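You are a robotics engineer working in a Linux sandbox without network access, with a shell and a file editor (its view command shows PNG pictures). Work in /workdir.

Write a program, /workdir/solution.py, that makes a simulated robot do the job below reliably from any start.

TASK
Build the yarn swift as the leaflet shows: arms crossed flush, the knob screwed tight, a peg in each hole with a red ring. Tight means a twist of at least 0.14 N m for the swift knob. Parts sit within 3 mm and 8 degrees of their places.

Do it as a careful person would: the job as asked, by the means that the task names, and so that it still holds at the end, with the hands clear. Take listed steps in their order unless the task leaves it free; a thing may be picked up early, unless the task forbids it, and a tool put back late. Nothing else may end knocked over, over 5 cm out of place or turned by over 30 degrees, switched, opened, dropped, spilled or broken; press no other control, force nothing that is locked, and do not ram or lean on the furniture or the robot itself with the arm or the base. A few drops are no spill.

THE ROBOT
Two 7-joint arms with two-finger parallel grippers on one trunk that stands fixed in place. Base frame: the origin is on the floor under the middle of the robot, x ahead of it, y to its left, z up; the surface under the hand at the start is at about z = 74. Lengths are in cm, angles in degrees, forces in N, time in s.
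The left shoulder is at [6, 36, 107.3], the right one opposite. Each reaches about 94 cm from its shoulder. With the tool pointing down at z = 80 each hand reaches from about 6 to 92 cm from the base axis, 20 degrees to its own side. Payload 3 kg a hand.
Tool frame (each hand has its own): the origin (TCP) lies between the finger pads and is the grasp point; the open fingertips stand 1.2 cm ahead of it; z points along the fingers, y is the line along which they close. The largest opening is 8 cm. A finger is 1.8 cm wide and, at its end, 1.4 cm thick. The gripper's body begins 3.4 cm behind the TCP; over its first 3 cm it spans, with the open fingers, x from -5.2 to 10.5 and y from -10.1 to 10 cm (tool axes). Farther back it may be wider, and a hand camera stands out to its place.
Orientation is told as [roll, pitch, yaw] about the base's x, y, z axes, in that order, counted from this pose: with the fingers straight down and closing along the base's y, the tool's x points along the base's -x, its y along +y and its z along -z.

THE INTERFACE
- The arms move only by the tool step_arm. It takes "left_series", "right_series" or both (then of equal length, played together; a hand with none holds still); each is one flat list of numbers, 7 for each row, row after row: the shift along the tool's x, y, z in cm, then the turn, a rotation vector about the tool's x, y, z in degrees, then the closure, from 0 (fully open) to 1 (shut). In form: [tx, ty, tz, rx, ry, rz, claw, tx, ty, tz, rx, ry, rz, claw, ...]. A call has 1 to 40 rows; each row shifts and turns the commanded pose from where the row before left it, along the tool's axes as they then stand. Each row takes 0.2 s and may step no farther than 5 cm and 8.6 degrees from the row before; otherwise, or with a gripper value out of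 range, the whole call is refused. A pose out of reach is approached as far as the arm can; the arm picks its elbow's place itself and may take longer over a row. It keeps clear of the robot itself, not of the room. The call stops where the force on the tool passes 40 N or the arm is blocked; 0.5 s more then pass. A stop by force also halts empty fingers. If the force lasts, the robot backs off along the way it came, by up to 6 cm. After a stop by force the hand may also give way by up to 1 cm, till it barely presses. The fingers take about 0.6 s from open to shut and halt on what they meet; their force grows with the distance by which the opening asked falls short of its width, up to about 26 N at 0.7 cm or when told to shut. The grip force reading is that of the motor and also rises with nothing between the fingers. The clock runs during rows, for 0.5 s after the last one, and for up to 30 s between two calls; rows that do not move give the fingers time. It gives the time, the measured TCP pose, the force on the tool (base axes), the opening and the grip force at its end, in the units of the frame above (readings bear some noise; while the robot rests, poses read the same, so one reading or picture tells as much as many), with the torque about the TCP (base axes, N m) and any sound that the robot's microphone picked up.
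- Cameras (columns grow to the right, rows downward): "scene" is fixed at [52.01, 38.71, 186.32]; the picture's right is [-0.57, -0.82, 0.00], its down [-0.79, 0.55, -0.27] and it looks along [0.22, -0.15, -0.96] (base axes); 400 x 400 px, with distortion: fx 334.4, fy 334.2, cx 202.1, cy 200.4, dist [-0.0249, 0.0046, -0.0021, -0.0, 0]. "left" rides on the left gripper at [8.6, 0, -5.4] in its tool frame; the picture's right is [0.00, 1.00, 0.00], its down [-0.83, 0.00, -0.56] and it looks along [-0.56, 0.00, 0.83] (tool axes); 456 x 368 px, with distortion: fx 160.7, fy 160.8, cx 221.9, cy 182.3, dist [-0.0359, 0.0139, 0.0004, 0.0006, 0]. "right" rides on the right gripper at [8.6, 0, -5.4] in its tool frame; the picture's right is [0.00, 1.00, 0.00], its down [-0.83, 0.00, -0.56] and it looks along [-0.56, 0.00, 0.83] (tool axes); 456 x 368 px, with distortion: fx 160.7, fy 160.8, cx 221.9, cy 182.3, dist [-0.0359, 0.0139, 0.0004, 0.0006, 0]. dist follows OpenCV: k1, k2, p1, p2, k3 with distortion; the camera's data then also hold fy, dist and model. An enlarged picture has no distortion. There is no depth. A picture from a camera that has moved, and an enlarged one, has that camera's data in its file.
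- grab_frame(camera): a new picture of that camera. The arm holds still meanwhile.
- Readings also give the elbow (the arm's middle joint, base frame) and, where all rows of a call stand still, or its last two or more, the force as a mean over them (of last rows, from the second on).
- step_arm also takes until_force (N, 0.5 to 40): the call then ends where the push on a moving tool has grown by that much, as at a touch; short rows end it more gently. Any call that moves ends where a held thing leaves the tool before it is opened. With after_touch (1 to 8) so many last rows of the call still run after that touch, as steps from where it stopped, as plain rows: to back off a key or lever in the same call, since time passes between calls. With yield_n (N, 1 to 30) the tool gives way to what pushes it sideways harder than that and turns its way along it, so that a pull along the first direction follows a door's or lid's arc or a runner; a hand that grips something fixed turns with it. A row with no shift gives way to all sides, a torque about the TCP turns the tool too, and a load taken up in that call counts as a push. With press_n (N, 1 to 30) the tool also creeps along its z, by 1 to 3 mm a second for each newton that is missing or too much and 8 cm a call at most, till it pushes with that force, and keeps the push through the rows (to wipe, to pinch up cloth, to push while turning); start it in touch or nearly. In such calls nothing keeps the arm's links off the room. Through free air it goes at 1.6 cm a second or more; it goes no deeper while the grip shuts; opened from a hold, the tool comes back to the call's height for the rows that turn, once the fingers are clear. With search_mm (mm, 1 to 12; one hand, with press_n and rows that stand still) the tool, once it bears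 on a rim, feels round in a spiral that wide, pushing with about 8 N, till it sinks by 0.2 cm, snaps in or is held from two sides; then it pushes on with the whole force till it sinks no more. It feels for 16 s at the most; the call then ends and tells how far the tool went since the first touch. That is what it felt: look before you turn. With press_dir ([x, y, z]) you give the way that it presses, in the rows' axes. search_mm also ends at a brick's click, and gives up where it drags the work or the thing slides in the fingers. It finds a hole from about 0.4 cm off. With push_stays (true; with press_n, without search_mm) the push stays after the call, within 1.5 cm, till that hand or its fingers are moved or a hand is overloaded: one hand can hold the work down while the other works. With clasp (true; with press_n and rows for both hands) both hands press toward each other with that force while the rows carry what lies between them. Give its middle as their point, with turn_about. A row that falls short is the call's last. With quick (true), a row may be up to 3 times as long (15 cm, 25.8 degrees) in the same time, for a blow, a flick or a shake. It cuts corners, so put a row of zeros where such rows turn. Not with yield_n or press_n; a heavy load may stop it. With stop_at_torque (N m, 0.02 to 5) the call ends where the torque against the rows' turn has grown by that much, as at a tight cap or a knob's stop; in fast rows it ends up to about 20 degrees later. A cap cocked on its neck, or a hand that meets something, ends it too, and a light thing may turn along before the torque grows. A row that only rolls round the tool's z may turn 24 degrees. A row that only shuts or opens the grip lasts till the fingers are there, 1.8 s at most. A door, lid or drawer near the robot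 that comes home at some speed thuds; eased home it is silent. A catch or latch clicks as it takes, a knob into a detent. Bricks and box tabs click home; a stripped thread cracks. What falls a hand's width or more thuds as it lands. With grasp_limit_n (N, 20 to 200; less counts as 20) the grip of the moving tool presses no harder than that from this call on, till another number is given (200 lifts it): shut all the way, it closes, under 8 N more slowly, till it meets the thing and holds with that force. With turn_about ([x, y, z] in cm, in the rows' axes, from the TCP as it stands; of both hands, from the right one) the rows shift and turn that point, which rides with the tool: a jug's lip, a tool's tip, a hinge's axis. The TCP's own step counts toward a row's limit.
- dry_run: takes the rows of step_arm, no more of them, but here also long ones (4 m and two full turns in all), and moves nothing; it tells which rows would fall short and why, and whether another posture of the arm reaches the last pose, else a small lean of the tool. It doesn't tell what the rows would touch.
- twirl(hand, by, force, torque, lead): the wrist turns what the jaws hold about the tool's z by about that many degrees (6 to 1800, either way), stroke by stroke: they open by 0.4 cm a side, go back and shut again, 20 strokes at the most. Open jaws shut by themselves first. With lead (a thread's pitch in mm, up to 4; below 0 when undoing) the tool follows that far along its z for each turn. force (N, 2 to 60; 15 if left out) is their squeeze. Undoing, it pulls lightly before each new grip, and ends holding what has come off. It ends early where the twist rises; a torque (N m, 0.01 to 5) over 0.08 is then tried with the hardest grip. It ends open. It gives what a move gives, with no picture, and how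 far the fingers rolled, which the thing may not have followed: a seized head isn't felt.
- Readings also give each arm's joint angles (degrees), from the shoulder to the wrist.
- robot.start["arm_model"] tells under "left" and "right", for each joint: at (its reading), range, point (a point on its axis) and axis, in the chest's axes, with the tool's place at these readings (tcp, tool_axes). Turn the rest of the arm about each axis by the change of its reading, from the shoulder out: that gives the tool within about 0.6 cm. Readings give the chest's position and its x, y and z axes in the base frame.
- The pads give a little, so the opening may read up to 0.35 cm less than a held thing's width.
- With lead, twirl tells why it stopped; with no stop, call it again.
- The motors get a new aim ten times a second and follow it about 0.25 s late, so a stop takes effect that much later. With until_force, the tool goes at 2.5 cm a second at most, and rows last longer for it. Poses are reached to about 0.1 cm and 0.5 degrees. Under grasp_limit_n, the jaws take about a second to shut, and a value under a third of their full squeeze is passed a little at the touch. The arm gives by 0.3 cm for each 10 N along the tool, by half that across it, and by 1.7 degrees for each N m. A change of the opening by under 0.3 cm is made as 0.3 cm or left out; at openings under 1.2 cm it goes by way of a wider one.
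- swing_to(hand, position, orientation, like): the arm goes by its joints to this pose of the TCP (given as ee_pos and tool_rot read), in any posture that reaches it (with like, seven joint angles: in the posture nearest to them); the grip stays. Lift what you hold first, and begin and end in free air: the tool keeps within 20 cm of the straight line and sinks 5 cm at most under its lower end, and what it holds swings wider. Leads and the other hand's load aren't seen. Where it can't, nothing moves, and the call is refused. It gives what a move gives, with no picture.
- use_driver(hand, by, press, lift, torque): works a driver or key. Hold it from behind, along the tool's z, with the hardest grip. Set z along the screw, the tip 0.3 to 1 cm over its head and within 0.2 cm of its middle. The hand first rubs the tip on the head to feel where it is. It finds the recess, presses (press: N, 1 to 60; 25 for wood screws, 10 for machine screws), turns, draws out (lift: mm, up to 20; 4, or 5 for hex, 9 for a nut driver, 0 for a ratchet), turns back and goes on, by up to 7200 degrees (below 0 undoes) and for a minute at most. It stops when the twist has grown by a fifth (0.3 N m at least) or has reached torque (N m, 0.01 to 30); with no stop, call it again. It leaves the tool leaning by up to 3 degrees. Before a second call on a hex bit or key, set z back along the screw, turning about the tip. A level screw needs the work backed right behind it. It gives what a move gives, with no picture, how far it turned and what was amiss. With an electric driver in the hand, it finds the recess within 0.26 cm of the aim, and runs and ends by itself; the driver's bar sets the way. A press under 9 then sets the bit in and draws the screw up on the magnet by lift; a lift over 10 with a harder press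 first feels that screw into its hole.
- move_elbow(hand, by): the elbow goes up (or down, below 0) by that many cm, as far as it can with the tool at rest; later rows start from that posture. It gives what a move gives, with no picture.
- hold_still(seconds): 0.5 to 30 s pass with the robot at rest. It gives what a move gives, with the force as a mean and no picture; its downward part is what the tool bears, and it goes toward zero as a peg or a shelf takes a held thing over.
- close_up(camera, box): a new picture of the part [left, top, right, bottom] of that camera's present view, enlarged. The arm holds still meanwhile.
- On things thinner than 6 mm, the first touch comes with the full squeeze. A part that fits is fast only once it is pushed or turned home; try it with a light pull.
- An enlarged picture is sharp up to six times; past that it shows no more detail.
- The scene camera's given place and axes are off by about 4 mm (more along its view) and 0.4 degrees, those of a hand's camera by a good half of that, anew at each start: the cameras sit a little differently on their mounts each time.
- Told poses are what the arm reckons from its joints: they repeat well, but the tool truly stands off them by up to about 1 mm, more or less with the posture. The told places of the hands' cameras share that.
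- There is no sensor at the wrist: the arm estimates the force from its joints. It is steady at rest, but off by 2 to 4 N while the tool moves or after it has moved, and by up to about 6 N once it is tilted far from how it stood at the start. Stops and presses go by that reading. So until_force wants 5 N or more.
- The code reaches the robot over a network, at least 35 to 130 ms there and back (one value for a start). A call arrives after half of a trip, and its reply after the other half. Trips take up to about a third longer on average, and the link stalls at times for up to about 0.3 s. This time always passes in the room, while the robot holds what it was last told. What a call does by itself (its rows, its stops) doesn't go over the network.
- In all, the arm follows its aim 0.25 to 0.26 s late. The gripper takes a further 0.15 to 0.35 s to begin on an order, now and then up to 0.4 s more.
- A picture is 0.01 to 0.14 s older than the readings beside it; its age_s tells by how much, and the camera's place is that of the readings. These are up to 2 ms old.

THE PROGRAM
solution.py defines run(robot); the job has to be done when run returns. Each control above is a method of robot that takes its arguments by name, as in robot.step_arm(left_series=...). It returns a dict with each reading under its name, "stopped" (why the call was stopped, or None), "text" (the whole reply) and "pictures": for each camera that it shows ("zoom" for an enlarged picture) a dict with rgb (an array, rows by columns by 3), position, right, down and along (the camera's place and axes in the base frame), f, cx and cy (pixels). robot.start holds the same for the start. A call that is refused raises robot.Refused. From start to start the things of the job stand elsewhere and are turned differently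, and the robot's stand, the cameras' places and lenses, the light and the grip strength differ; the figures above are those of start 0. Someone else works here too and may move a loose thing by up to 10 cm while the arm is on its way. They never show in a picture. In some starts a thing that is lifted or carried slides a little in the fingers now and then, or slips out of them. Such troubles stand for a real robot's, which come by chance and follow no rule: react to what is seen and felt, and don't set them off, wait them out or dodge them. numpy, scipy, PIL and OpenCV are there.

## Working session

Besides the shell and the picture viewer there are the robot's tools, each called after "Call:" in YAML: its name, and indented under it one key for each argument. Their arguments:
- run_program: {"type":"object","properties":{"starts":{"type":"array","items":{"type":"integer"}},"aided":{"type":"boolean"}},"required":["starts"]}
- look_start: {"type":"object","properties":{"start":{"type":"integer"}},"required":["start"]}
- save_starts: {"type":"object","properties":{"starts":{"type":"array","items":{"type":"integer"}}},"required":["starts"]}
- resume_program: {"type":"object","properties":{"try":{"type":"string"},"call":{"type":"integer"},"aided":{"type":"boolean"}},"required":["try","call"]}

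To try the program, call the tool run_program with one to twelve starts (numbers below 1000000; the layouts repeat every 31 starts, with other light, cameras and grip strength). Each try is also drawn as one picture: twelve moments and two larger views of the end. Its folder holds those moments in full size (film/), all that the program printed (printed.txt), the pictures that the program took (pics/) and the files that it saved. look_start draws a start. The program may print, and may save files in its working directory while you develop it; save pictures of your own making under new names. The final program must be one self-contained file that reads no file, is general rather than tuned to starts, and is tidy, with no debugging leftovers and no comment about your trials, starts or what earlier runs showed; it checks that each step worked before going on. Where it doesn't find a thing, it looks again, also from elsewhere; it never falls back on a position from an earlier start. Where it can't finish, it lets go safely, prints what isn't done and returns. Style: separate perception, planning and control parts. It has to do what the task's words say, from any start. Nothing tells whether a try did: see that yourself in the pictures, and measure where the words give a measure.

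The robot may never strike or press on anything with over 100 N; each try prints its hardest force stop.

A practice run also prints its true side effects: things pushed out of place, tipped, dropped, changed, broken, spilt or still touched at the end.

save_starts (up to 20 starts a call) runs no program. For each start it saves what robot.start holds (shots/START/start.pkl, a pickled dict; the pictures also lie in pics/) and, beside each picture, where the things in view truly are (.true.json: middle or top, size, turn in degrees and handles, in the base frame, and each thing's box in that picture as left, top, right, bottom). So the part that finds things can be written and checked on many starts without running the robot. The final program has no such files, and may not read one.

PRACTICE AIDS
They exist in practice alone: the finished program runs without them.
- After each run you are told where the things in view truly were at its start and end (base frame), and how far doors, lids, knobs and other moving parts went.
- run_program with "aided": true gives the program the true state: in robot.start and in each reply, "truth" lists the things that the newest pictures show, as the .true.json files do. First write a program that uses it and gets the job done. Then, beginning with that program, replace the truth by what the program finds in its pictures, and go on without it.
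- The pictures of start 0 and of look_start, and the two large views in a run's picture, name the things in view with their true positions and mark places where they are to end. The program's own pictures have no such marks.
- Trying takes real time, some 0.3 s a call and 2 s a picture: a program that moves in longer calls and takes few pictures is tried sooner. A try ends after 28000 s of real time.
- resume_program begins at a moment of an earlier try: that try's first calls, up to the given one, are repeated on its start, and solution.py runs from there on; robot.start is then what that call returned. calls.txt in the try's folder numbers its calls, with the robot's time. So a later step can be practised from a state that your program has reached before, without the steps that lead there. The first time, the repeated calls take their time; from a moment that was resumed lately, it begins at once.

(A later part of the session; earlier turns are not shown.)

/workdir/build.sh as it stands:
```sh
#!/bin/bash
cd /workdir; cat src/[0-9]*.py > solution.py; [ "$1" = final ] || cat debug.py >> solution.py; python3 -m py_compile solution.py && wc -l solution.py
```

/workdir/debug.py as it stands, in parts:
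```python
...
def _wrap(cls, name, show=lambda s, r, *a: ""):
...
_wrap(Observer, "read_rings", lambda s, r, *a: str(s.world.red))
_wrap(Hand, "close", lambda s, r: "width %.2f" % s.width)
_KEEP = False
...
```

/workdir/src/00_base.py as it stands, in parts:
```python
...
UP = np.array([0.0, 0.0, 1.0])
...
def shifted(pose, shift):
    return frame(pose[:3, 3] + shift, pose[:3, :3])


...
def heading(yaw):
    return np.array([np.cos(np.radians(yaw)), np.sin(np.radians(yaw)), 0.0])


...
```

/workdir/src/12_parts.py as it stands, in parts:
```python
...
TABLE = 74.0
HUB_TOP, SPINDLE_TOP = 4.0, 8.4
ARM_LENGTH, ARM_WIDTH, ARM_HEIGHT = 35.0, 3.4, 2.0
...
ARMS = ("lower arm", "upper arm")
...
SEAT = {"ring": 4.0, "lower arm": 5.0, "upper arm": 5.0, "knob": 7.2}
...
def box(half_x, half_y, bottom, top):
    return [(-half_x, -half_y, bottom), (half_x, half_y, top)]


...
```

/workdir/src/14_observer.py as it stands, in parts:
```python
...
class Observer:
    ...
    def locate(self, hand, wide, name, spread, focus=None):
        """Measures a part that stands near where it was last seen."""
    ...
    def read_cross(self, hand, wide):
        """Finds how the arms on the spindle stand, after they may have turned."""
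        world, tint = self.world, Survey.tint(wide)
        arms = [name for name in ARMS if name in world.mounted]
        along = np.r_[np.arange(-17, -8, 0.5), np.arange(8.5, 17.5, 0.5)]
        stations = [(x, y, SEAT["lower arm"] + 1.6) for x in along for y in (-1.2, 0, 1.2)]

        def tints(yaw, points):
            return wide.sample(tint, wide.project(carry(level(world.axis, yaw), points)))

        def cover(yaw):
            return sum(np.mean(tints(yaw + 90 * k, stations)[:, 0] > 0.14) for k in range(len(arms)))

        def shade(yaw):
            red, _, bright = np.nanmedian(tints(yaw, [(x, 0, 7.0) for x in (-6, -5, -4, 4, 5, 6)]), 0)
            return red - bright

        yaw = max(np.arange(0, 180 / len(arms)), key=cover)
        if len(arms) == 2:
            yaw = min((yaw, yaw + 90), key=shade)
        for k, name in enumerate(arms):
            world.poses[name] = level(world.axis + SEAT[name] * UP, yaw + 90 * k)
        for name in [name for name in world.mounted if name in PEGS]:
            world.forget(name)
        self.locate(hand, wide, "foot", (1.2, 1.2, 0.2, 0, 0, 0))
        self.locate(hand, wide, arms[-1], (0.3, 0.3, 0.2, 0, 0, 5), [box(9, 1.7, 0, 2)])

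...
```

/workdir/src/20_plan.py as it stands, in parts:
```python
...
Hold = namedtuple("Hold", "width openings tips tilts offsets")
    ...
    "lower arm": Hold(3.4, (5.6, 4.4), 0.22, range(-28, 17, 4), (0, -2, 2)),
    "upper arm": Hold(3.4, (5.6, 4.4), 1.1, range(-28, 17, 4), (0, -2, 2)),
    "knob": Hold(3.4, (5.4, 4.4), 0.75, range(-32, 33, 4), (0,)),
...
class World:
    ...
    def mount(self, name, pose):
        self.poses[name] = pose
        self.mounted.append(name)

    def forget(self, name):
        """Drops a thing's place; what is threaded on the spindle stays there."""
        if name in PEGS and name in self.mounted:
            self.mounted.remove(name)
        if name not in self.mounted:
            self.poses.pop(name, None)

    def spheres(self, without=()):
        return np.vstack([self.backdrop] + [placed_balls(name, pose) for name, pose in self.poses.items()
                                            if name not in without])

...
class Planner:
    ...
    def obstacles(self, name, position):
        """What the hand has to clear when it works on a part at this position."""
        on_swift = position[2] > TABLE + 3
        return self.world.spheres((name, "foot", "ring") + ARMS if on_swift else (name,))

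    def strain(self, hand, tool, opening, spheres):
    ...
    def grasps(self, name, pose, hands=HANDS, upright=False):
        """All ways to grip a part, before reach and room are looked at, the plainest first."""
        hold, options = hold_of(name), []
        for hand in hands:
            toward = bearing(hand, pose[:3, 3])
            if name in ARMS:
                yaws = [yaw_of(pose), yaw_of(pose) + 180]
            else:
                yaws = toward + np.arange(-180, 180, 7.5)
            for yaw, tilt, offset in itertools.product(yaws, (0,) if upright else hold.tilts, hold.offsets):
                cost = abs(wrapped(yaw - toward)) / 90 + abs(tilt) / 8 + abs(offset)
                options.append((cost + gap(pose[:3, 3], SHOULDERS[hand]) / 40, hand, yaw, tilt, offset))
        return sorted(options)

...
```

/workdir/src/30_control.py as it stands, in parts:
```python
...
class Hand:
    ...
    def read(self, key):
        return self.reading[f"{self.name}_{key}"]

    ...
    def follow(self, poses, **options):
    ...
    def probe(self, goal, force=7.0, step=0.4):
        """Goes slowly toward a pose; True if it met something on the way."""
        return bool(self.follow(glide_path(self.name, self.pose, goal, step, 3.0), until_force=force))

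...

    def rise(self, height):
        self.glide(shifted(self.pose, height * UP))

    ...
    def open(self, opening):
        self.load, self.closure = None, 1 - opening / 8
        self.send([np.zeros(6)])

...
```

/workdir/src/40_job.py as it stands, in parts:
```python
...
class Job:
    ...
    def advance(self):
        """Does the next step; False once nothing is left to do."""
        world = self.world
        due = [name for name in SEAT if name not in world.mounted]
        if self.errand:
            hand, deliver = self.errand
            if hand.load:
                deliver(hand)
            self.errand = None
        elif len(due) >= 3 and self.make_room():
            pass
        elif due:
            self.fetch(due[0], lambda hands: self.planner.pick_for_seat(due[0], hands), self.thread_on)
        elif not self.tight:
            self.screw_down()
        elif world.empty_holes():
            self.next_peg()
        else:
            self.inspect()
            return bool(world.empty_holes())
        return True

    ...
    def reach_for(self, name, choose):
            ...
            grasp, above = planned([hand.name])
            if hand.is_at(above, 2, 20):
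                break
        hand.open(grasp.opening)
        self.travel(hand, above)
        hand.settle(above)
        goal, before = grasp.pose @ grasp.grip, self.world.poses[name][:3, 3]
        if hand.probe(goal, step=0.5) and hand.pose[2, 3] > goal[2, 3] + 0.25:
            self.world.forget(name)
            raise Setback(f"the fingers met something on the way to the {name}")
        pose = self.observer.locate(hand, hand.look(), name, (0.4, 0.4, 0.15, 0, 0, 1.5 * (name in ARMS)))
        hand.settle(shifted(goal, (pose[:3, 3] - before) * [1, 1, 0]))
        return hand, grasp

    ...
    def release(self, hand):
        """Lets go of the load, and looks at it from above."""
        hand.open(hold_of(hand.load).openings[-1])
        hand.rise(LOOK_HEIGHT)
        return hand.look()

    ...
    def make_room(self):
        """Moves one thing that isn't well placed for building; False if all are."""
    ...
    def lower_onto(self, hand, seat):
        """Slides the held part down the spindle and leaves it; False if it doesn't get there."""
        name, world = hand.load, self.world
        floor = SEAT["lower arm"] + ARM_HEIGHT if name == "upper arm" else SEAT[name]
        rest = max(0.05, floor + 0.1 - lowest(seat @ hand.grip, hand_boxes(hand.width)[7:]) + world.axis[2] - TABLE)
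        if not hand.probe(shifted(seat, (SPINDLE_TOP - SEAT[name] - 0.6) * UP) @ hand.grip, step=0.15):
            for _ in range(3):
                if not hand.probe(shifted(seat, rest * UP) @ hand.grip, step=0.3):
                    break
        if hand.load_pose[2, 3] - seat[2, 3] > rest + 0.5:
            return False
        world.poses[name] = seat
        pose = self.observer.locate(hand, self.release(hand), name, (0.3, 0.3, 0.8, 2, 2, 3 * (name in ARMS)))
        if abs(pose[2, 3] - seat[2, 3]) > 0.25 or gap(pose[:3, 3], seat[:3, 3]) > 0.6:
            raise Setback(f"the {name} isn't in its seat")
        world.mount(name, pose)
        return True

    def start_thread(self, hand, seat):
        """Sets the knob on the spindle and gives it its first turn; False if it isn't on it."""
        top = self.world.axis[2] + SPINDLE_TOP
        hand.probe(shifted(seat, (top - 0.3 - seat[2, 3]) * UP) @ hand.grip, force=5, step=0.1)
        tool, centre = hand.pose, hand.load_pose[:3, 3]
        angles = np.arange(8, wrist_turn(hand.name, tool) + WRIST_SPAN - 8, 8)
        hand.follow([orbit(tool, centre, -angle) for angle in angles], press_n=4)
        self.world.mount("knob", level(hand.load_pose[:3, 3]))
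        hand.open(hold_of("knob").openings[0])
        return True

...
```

View /tmp/m1.png

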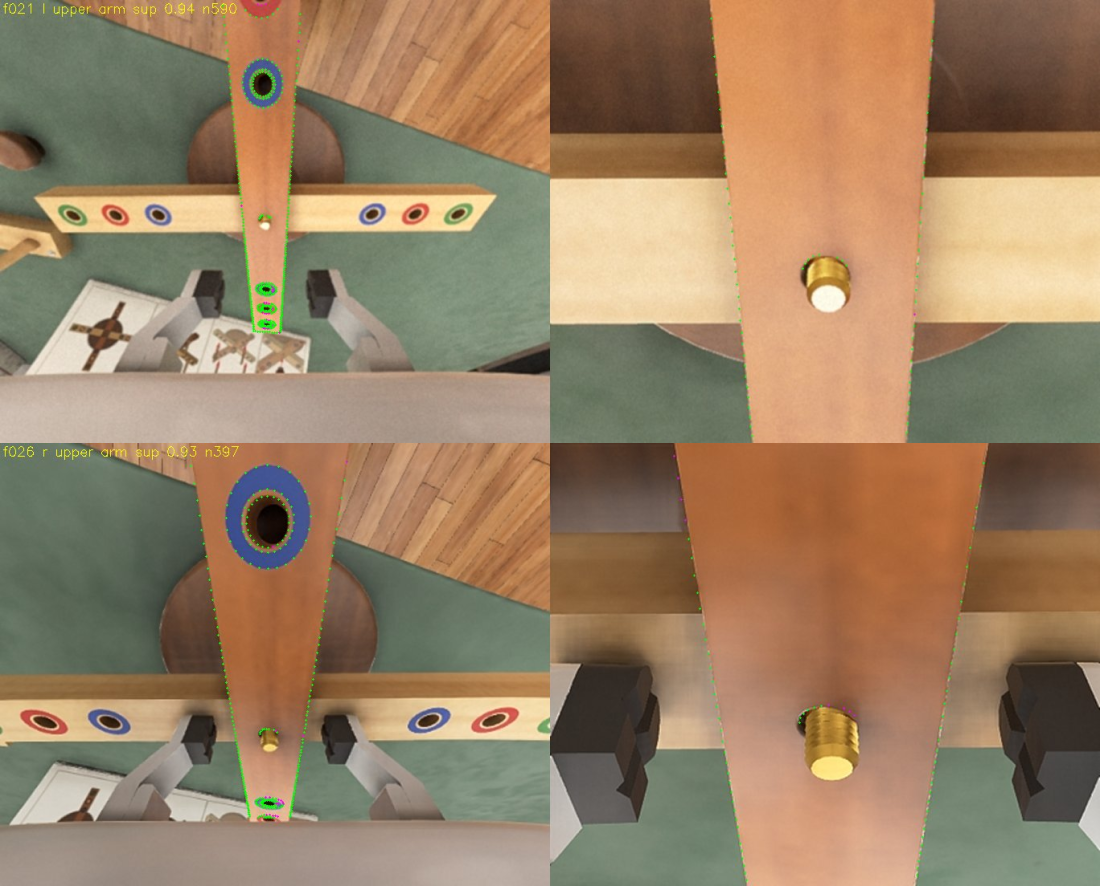

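```bash
cd /workdir && python3 - <<'E'
def sub(f,a,b,n=1):
    s=open(f).read(); assert a in s,(f,a); open(f,'w').write(s.replace(a,b,n))
J='src/40_job.py'; C='src/30_control.py'; P='src/20_plan.py'; O='src/14_observer.py'
sub(P,'"upper arm": Hold(3.4, (5.6, 4.4), 1.1, range(-28, 17, 4), (0, -2, 2)),','"upper arm": Hold(3.4, (5.6, 4.4), 0.22, range(-28, 17, 4), (-3.2, 3.2, -3.8, 3.8)),')
sub(P,'''        on_swift = position[2] > TABLE + 3
        return self.world.spheres((name, "foot", "ring") + ARMS if on_swift else (name,))
''','''        if position[2] < TABLE + 3:
            return self.world.spheres([name])
        return self.world.spheres([name, "foot", "ring"] + list(ARMS) * (name not in ARMS))
''')
sub(P,'abs(tilt) / 8 + abs(offset)\n','abs(tilt) / 8 + abs(offset) - min(np.abs(hold.offsets))\n')
sub(P,'''    def forget(self, name):''','''    def take(self, name):
        """Notes that a hand has lifted a part."""
        self.mounted = [other for other in self.mounted if other != name]
        del self.poses[name]

    def seated(self, name):
        return abs(self.poses[name][2, 3] - self.axis[2] - SEAT[name]) < 0.25

    def forget(self, name):''')
sub(J,'''        self.world.forget(name)
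        self.errand = hand, deliver''','''        self.world.take(name)
        self.errand = hand, deliver''')
sub(J,'''        due = [name for name in SEAT if name not in world.mounted]
''','''        due = [name for name in SEAT if name not in world.mounted or name != "knob" and not world.seated(name)]
''')
sub(J,'''        elif len(due) >= 3 and self.make_room():''','''        elif "lower arm" not in world.mounted and self.make_room():''')
s=open(J).read()
a=s.index('        floor = SEAT["lower arm"] + ARM_HEIGHT if'); b=s.index('    def start_thread')
s=s[:a]+'''        if hand.probe(shifted(seat, (SPINDLE_TOP - SEAT[name] - 0.6) * UP) @ hand.grip, step=0.15):
            return False
        goal = shifted(seat, 0.05 * UP) @ hand.grip
        for _ in range(4):
            if not hand.probe(goal, step=0.25) or hand.pose[2, 3] < goal[2, 3] + 0.25:
                break
            hand.wiggle(0.12)
        else:
            return False
        world.poses[name] = seat
        pose = self.observer.locate(hand, self.release(hand), name, (0.3, 0.3, 0.6, 2, 2, 3 * (name in ARMS)))
        world.mount(name, pose)
        return True

'''+s[b:]
open(J,'w').write(s)
sub(C,'''    def rise(self''','''    def wiggle(self, radius):
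        """Goes once round a small level circle under a light push down."""
        start = self.pose
        self.follow([shifted(start, radius * heading(angle)) for angle in range(0, 391, 30)] + [start],
                    press_n=3, press_dir=[float(value) for value in -start[2, :3]])

    def rise(self''')
sub(O,'(0.3, 0.3, 0.2, 0, 0, 5), [box(9, 1.7, 0, 2)])','(0.3, 0.3, 0.6, 0, 0, 5), [box(9, 1.7, 0, 2)])')
sub('debug.py','_wrap(Hand, "close"','_wrap(Hand, "wiggle", lambda s, r, *a: str(s.read("ee_pos")))\n_wrap(Hand, "close"')
E
./build.sh
```

```text
1874 solution.py
```

Call:
run_program:
  starts: [2]

```text
start 2: the program ran to its end; ended at 627 s after 569 calls; force stops 0; side effects: none; picture: runs/020_start2/film.png
truly, at the start (base frame, cm): swift foot middle [70.0, 9.6, 78.2], turned -157.0 degrees; bearing ring middle [64.1, -31.2, 74.5], turned -59.0 degrees; lower swift arm middle [79.6, 29.4, 75.0], turned -5.0 degrees; upper swift arm middle [81.6, 38.1, 75.0], turned -8.0 degrees; skein peg middle [76.0, -21.0, 79.9], turned -90.0 degrees; skein peg middle [76.0, -26.0, 79.9], turned -90.0 degrees; skein peg middle [76.0, -31.0, 79.9], turned -90.0 degrees; skein peg middle [76.0, -36.0, 79.9], turned -90.0 degrees; swift knob middle [63.9, -18.7, 75.3], turned 171.0 degrees; leaflet middle [98.1, 1.1, 87.3], turned -102.0 degrees
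truly, at the end (base frame, cm): swift foot middle [61.2, 5.0, 78.2], turned 171.0 degrees; lower swift arm middle [61.2, 5.0, 80.0], turned -100.0 degrees; upper swift arm middle [61.3, 5.0, 80.0], turned -10.0 degrees; skein peg middle [63.3, 16.8, 84.9], turned -91.0 degrees; skein peg middle [73.1, 2.9, 84.9], turned -105.0 degrees; skein peg middle [59.1, -6.9, 84.9], turned -66.0 degrees; skein peg middle [49.5, 7.1, 84.9], turned 0.0 degrees; swift knob middle [61.2, 5.0, 82.5], turned -49.0 degrees
f052 r peg 1 sup 0.95 n388 [ 76.   -36.01  74.46] y-269.7 l0.0 d [ 0.02 -0.01  0.01] [0. 0. 0.] 
[ 499  557.5]    -> reach_for right open 3.4 cost 3.0 tool [75.99, -36.03, 82.65] [0.2, 0.2, -44.8]
[ 500  558.7]    -> close width 1.25
[ 501  560.4] plant right:peg 1
[ 508  568.6]    f053 r held peg 1 sup 0.89 n336 [49.41  6.75 83.93] y44.5 l0.2 d [-0.03 -0.06 -0.01] [-0.1  -0.19 -0.  ] 
[ 509  568.6]    f054 r upper arm sup 0.95 n952 [61.27  5.02 79.01] y-189.5 l0.2 d [-0.01 -0.19  0.1 ] [-0.21 -0.22 -0.21] 
[ 514  574.0]    f055 r upper arm sup 0.94 n824 [61.26  5.03 79.03] y-189.3 l0.2 d [ 0.02 -0.01  0.02] [ 0.   -0.02  0.19] 
[ 514  574.0]    -> depth_in_hole 0.87
[ 520  579.8]    f056 r peg 1 sup 0.88 n414 [49.49  7.02 79.58] y44.6 l0.8 d [ 0.05 -0.03  0.09] [-0.04 -0.79 -0.  ] 
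[ 520  579.8] reach_for peg 2
[ 526  585.5]    f057 r peg 2 sup 0.97 n474 [ 75.98 -31.05  74.44] y-269.7 l0.0 d [ 0.15 -0.19 -0.06] [0. 0. 0.] 
[ 533  591.9]    f058 r peg 2 sup 0.97 n374 [ 75.98 -31.05  74.47] y-269.7 l0.0 d [-0.01  0.    0.03] [0. 0. 0.] 
[ 536  594.5]    -> reach_for right open 3.4 cost 2.5 tool [76.0, -31.07, 82.64] [-0.3, -0.2, 4.2]
[ 537  596.0]    -> close width 1.30
[ 538  597.8] plant right:peg 2
[ 544  603.0]    f059 r held peg 2 sup 0.90 n346 [59.25 -6.96 84.15] y28.4 l0.6 d [-0.01  0.05  0.02] [ 0.36 -0.11 -0.  ] 
[ 545  603.0]    f060 r lower arm sup 0.94 n960 [61.11  4.95 79.02] y80.6 l0.3 d [-0.02  0.18  0.01] [-0.09  0.28  0.13] 
[ 552  610.0]    f061 r lower arm sup 0.97 n824 [61.1   4.94 79.05] y80.4 l0.2 d [-0.01  0.01  0.02] [ 0.   -0.09 -0.17] 
[ 552  610.0]    -> depth_in_hole 0.86
[ 558  615.3]    f062 r peg 2 sup 0.95 n374 [59.18 -6.9  79.52] y28.6 l0.6 d [ 0.02 -0.02 -0.05] [-0.01 -0.62  0.  ] 
[ 558  615.3] inspect
[ 563  622.5]    f063 l foot sup 0.90 n115 [61.27  5.04 73.96] y0.0 l0.0 d [-0.03  0.04 -0.01] [0. 0. 0.] 
[ 564  622.5]    f064 l upper arm sup 0.81 n1243 [61.27  5.06 79.01] y-189.7 l0.0 d [-0.   -0.02  0.05] [0.   0.   0.31] 
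[ 565  622.5]    f065 l peg 1 sup 0.95 n414 [59.09 -6.49 79.57] y-0.0 l1.1 d [-0.16  0.29  0.11] [1.04 0.48 0.  ] 
[ 566  622.5]    f066 l peg 2 sup 0.91 n414 [63.22 16.86 79.57] y0.0 l0.4 d [-0.07 -0.01  0.11] [ 0.09 -0.41  0.  ] 
[ 567  622.5]    f067 l peg 3 sup 0.94 n360 [73.1   3.06 79.22] y-0.0 l2.1 d [ 0.01  0.02 -0.29] [ 0.77  1.95 -0.  ] 
[ 568  622.5]    f068 l peg 4 sup 0.76 n290 [49.49  7.16 79.37] y0.0 l0.5 d [ 0.05  0.08 -0.14] [ 0.47 -0.03  0.  ] 
The swift is built.
[ 569  626.8] end
```

```bash
cd /workdir && cp solution.py good_v1.py && grep -nE "upper arm|stroke|twists|STOP|wiggle|SOUND|setback|depth_in" runs/020_start2/printed.txt | cut -c1-190 | head -60
```

```text
3:[  12   15.7]    -> take_stock missing [] foot [69.6  9.4 74. ] lower arm [79.  29.2 74. ] upper arm [81.  37.9 74. ] rack [ 75.8 -28.7  74. ] peg 1 [ 75.8 -36.2  74.5] peg 2 [ 75.8 -31.2 
26:[ 119  135.9]    STOP stopped in row 5 (right hand): the force on the tool changed by as much as was asked; the  [61.07, 4.9, 82.65] [0.8, 2.3, 0.6]
27:[ 120  139.5]    -> wiggle [61.05, 4.93, 81.47]
42:[ 167  193.1] reach_for upper arm
43:[ 172  198.5]    f016 l upper arm sup 0.91 n729 [81.5  38.24 74.02] y-187.3 l0.0 d [-0.49 -0.43  0.02] [0.   0.   0.42] 
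44:[ 172  198.5]    -> read_rings {'lower arm': 12.0, 'upper arm': 12.0}
45:[ 183  208.8]    f017 l upper arm sup 0.97 n374 [81.53 38.23 74.03] y-187.3 l0.0 d [-0.03  0.01  0.01] [0.   0.   0.02] 
48:[ 186  213.3] thread_on left:upper arm
49:[ 191  219.3]    f018 l held upper arm sup 0.97 n337 [59.67  9.92 84.94] y15.0 l0.5 d [0.   0.06 0.01] [0.28 0.11 0.14] 
52:[ 199  225.2] lower_onto left:upper arm
53:[ 201  230.6]    STOP stopped in row 12 (left hand): the force on the tool changed by as much as was asked; the  [57.99, 4.05, 81.37] [1.1, -0.6, 2.4]
54:[ 202  234.1]    -> wiggle [57.97, 4.07, 80.78]
55:[ 208  238.9]    f021 l upper arm sup 0.93 n683 [61.1   5.01 78.99] y15.3 l0.4 d [-0.01 -0.02 -0.04] [0.28 0.22 0.06] 
69:stroke 0.6605969790878161 0.095
72:stroke 0.5758547756444896 0.052500000000000005
75:stroke 0.4741493690614247 0.07
78:stroke 0.38338964345503523 0.04750000000000001
81:stroke 0.2722184060674975 0.07
84:stroke 0.19037906462316112 0.08
87:stroke 0.0690732087085335 -0.0075
88:twists [ 0.11  0.12  0.12  0.02  0.11  0.07  0.18  0.19 -0.01  0.17  0.33  0.35] [61.27, 4.92, 82.82]
91:[ 361  425.7]    f034 r upper arm sup 0.90 n1292 [61.2   4.95 79.04] y-172.2 l0.0 d [ 0.02 -0.04  0.04] [0.   0.   0.81] 
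95:stroke 0.04010675122400453 -0.049999999999999996
96:twists [0.34 0.36 0.41 0.3 ] [61.24, 4.94, 82.8]
99:[ 394  460.5]    f038 r upper arm sup 0.89 n1355 [61.25  5.01 79.05] y-189.2 l0.0 d [0.05 0.01 0.09] [ 0.    0.   -0.23] 
109:[ 431  495.5]    -> depth_in_hole 0.83
118:[ 466  527.4]    f048 r upper arm sup 0.94 n721 [61.23  4.83 78.91] y-189.3 l0.3 d [-0.01  0.17 -0.14] [ 0.    0.34 -0.02] 
119:[ 475  535.9]    f049 r upper arm sup 0.97 n571 [61.24  4.86 78.91] y-189.5 l0.4 d [-0.   -0.03 -0.  ] [-0.02  0.09 -0.15] 
120:[ 475  535.9]    -> depth_in_hole 0.82
129:[ 509  568.6]    f054 r upper arm sup 0.95 n952 [61.27  5.02 79.01] y-189.5 l0.2 d [-0.01 -0.19  0.1 ] [-0.21 -0.22 -0.21] 
130:[ 514  574.0]    f055 r upper arm sup 0.94 n824 [61.26  5.03 79.03] y-189.3 l0.2 d [ 0.02 -0.01  0.02] [ 0.   -0.02  0.19] 
131:[ 514  574.0]    -> depth_in_hole 0.87
142:[ 552  610.0]    -> depth_in_hole 0.86
146:[ 564  622.5]    f064 l upper arm sup 0.81 n1243 [61.27  5.06 79.01] y-189.7 l0.0 d [-0.   -0.02  0.05] [0.   0.   0.31] 
```

View /workdir/runs/020_start2/film.png

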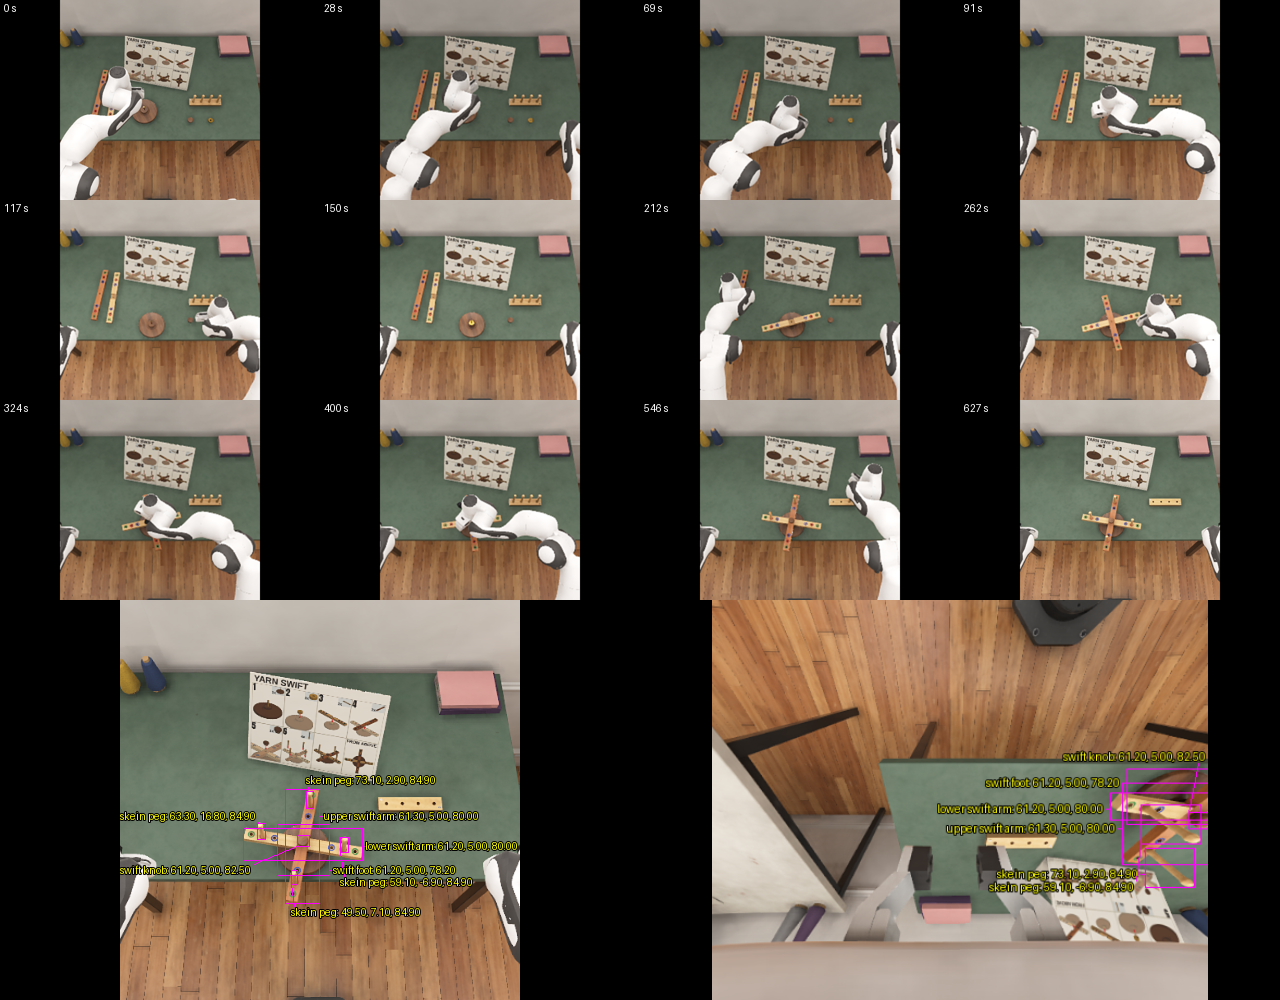

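```bash
cd /workdir && ls && wc -l src/* && cat build.sh && cat src/00_base.py src/12_parts.py
```

```text
__pycache__
build.sh
bundle.py
cal3.pkl
debug.py
dev.py
e1.py
e10.py
e11.py
e12.py
e2.py
e3.py
e4.py
e5.py
e6.py
e7.py
e8.py
e9.py
good_v1.py
m.py
mont.py
pics
runs
shots
solution.py
src
start0
t1.py
t10.py
t11.py
t12.py
t2.py
t3.py
t4.py
t5.py
t6.py
t7.py
t8.py
t9.py
t_dump.py
t_edge.py
t_mont.py
t_mount.py
t_reach.py
xlib.py
   93 src/00_base.py
  259 src/11_fit.py
  108 src/12_parts.py
  213 src/13_survey.py
  204 src/14_observer.py
  380 src/20_plan.py
  137 src/30_control.py
  402 src/40_job.py
 1796 total
#!/bin/bash
cd /workdir; cat src/[0-9]*.py > solution.py; [ "$1" = final ] || cat debug.py >> solution.py; python3 -m py_compile solution.py && wc -l solution.py
"""Builds the yarn swift: ring, lower arm, upper arm, knob, then four pegs.

The file has four parts: geometry, perception, planning and control, with the
job itself at the end.  Lengths are in cm, angles in degrees, forces in N.
"""
import copy
import itertools
from collections import namedtuple

import cv2
import numpy as np
from scipy.optimize import least_squares
from scipy.spatial.transform import Rotation


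class Setback(Exception):
    """Something didn't go as planned; the job looks again and goes on from there."""


# =============================================================================
# Geometry
# =============================================================================

HANDS = ("left", "right")
TOOL_DOWN = np.diag([-1.0, 1.0, -1.0])
UP = np.array([0.0, 0.0, 1.0])


def frame(position=(0, 0, 0), rotation=np.eye(3)):
    """A rigid placement as a 4 x 4 matrix."""
    result = np.eye(4)
    result[:3, :3] = rotation
    result[:3, 3] = position
    return result


def turn(x=0.0, y=0.0, z=0.0):
    """The rotation by these angles about the x, then the y, then the z axis."""
    return Rotation.from_euler("xyz", [x, y, z], degrees=True).as_matrix()


def nudge(change):
    """The placement for a shift and a rotation vector, six numbers in all."""
    return frame(change[:3], Rotation.from_rotvec(np.radians(change[3:])).as_matrix())


def inverse(pose):
    return frame(-pose[:3, :3].T @ pose[:3, 3], pose[:3, :3].T)


def carry(pose, points):
    """Points given in the frame of `pose`, in the frame that holds `pose`."""
    return np.asarray(points, float) @ pose[:3, :3].T + pose[:3, 3]


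def shifted(pose, shift):
    return frame(pose[:3, 3] + shift, pose[:3, :3])


def level(position, yaw=0.0):
    return frame(position, turn(z=yaw))


def tool_pose(position, yaw, tilt=0.0):
    """A hand that points down; with a tilt above 0 its fingers lean along the yaw."""
    return frame(position, turn(0.0, -tilt, yaw) @ TOOL_DOWN)


def heading(yaw):
    return np.array([np.cos(np.radians(yaw)), np.sin(np.radians(yaw)), 0.0])


def azimuth(vector):
    return np.degrees(np.arctan2(vector[1], vector[0]))


def yaw_of(pose):
    """The turn about the vertical, for parts and for hands that point down."""
    return azimuth(pose[:3, 1]) - 90.0


def lean_of(pose):
    """The angle between a part's z axis and the vertical."""
    return np.degrees(np.arccos(np.clip(pose[2, 2], -1.0, 1.0)))


def wrapped(angle, period=360.0):
    return (angle + period / 2) % period - period / 2


def gap(a, b):
    """The level distance between two points."""
    return float(np.hypot(a[0] - b[0], a[1] - b[1]))


# =============================================================================
# Perception: the parts of the kit, each with its origin in the middle of its underside
# =============================================================================

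TABLE = 74.0
HUB_TOP, SPINDLE_TOP = 4.0, 8.4
ARM_LENGTH, ARM_WIDTH, ARM_HEIGHT = 35.0, 3.4, 2.0
HOLE_RADII = (8.5, 12.0, 15.5)
PEG_LENGTH, TENON = 10.8, 1.5
RACK_HEIGHT, RACK_HOLES = 2.0, (-7.5, -2.5, 2.5, 7.5)
ARMS = ("lower arm", "upper arm")
PEGS = ("peg 1", "peg 2", "peg 3", "peg 4")
SEAT = {"ring": 4.0, "lower arm": 5.0, "upper arm": 5.0, "knob": 7.2}

Part = namedtuple("Part", "shape boxes balls")


def box(half_x, half_y, bottom, top):
    return [(-half_x, -half_y, bottom), (half_x, half_y, top)]


def balls(xs, ys, zs, radius):
    return np.array([(x, y, z, radius) for x in xs for y in ys for z in zs])


def ball_ring(ring_radius, z, radius):
    points, _ = circle(ring_radius, (0, 0, z), radius)
    return np.c_[points, np.full(len(points), radius)]


def block(half_x, half_y, top):
    corners = itertools.product((-half_x, half_x), (-half_y, half_y), (0, top))
    edges = [(a, b) for a, b in itertools.combinations(corners, 2) if np.count_nonzero(np.subtract(a, b)) == 1]
    return Blocks([box(half_x, half_y, 0, top)], edges, [])


def swift_arm(notch_up):
    end, side, notch, top = ARM_LENGTH / 2, ARM_WIDTH / 2, 1.75, ARM_HEIGHT
    cut, whole = (top, 0.0) if notch_up else (0.0, top)
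    boxes = [[(-end, -side, 0), (-notch, side, top)], [(notch, -side, 0), (end, side, top)],
             box(notch + 0.1, side, *sorted((whole, top / 2)))]
    flank = [(-end, whole), (end, whole), (end, cut), (notch, cut), (notch, top / 2),
             (-notch, top / 2), (-notch, cut), (-end, cut)]
    edges = []
    for (x, z), (x2, z2) in zip(flank, flank[1:] + flank[:1]):
        edges += [((x, y, z), (x2, y, z2)) for y in (-side, side)] + [((x, -side, z), (x, side, z))]
    marks = [(0.445, (0, 0, top / 2 if notch_up else top))]
    for x, radius in itertools.product(HOLE_RADII, (1.04, 0.642, 0.525)):
        marks += [(radius, (way * x, 0, top + 0.02)) for way in (-1, 1)]
    return Part(Blocks(boxes, edges, marks), np.array(boxes),
                balls(np.linspace(-16.6, 16.6, 29), (-0.75, 0.75), (1.0,), 1.15))


PARTS = {
    "foot": Part(
        Turned([(0, 0), (7.78, 0), (7.95, 0.28), (7.95, 1.61), (7.36, 2.0), (3.4, 2.0), (2.2, 3.0),
                (2.2, HUB_TOP), (0.392, HUB_TOP), (0.392, 7.27), (0.4, 7.28), (0.4, 8.26),
                (0.298, 8.42), (0, 8.42)], creases=(7, 8, 9, 12), spacing=0.2),
        np.array([box(7.4, 3.1, 0, 2), box(3.1, 7.4, 0, 2), box(5.7, 5.7, 0, 2),
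                  box(2.0, 2.0, 2, HUB_TOP), box(0.4, 0.4, HUB_TOP, SPINDLE_TOP)]),
        np.vstack([ball_ring(r, 1.0, 1.1) for r in (7.0, 5.3, 3.6)] + [ball_ring(1.3, 3.0, 1.1),
                  balls((0,), (0,), np.arange(4.4, 8.1, 0.6), 0.45)])),
    "ring": Part(
        Turned([(0, 0), (1.5, 0), (1.5, 1.0), (0, 1.0)], creases=(2,), marks=[(0.427, 1.0)], spacing=0.1),
        np.array([box(1.55, 0.9, 0, 1), box(0.9, 1.55, 0, 1), box(1.3, 1.3, 0, 1)]),
        ball_ring(1.0, 0.5, 0.65)),
    "lower arm": swift_arm(notch_up=True),
    "upper arm": swift_arm(notch_up=False),
    "knob": Part(
        Turned([(0, 0), (1.094, 0), (1.094, 0.62), (1.682, 1.12), (1.682, 2.07), (1.5, 2.31), (0, 2.6)],
               spacing=0.1),
        np.array([box(1.75, 1.0, 1.0, 2.5), box(1.0, 1.75, 1.0, 2.5), box(1.45, 1.45, 1.0, 2.5),
                  box(1.1, 1.1, 0, 1.0)]),
        np.vstack([ball_ring(0.7, 1.55, 1.1), balls((0,), (0,), (0.7,), 1.2)])),
    "peg": Part(
        Turned([(0, 0), (0.35, 0), (0.498, 0.22), (0.498, TENON), (0.795, TENON), (0.795, 2.2),
                (0.648, 3.0), (0.648, 9.2), (0.89, 10.0), (0.6, PEG_LENGTH), (0, PEG_LENGTH)], spacing=0.12),
        np.array([box(0.55, 0.55, 0, TENON), box(0.85, 0.85, TENON, PEG_LENGTH)]),
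        balls((0,), (0,), np.linspace(0.7, 9.95, 13), 0.9)),
    "rack": Part(block(10.0, 2.21, RACK_HEIGHT), np.array([box(10.0, 2.21, 0, RACK_HEIGHT)]),
                 balls(np.linspace(-9, 9, 16), (-1.25, 0.0, 1.25), (1.0,), 1.15)),
}


def kind_of(name):
    return "peg" if name in PEGS else name


def part_of(name):
    return PARTS[kind_of(name)]


def placed_balls(name, pose):
    own = part_of(name).balls
    return np.c_[carry(pose, own[:, :3]), own[:, 3]]


def hand_screens(opening):
    """The boxes of the fingers and of the gripper's body that hide things from its camera."""
    half = opening / 2
    boxes = [[(-3.0, -10.5, -9.0), (2.3, 10.5, -3.65)]]
    for near, far, wide, back, front in ((-0.1, 1.55, 1.0, -1.0, 1.3), (0.5, 2.2, 1.15, -2.0, -0.6),
                                         (0.6, 3.0, 1.25, -3.7, -1.8)):
        boxes.append([(-wide, half + near, back), (wide, half + far, front)])
        boxes.append([(-wide, -half - far, back), (wide, -half - near, front)])
    return np.array(boxes)
```

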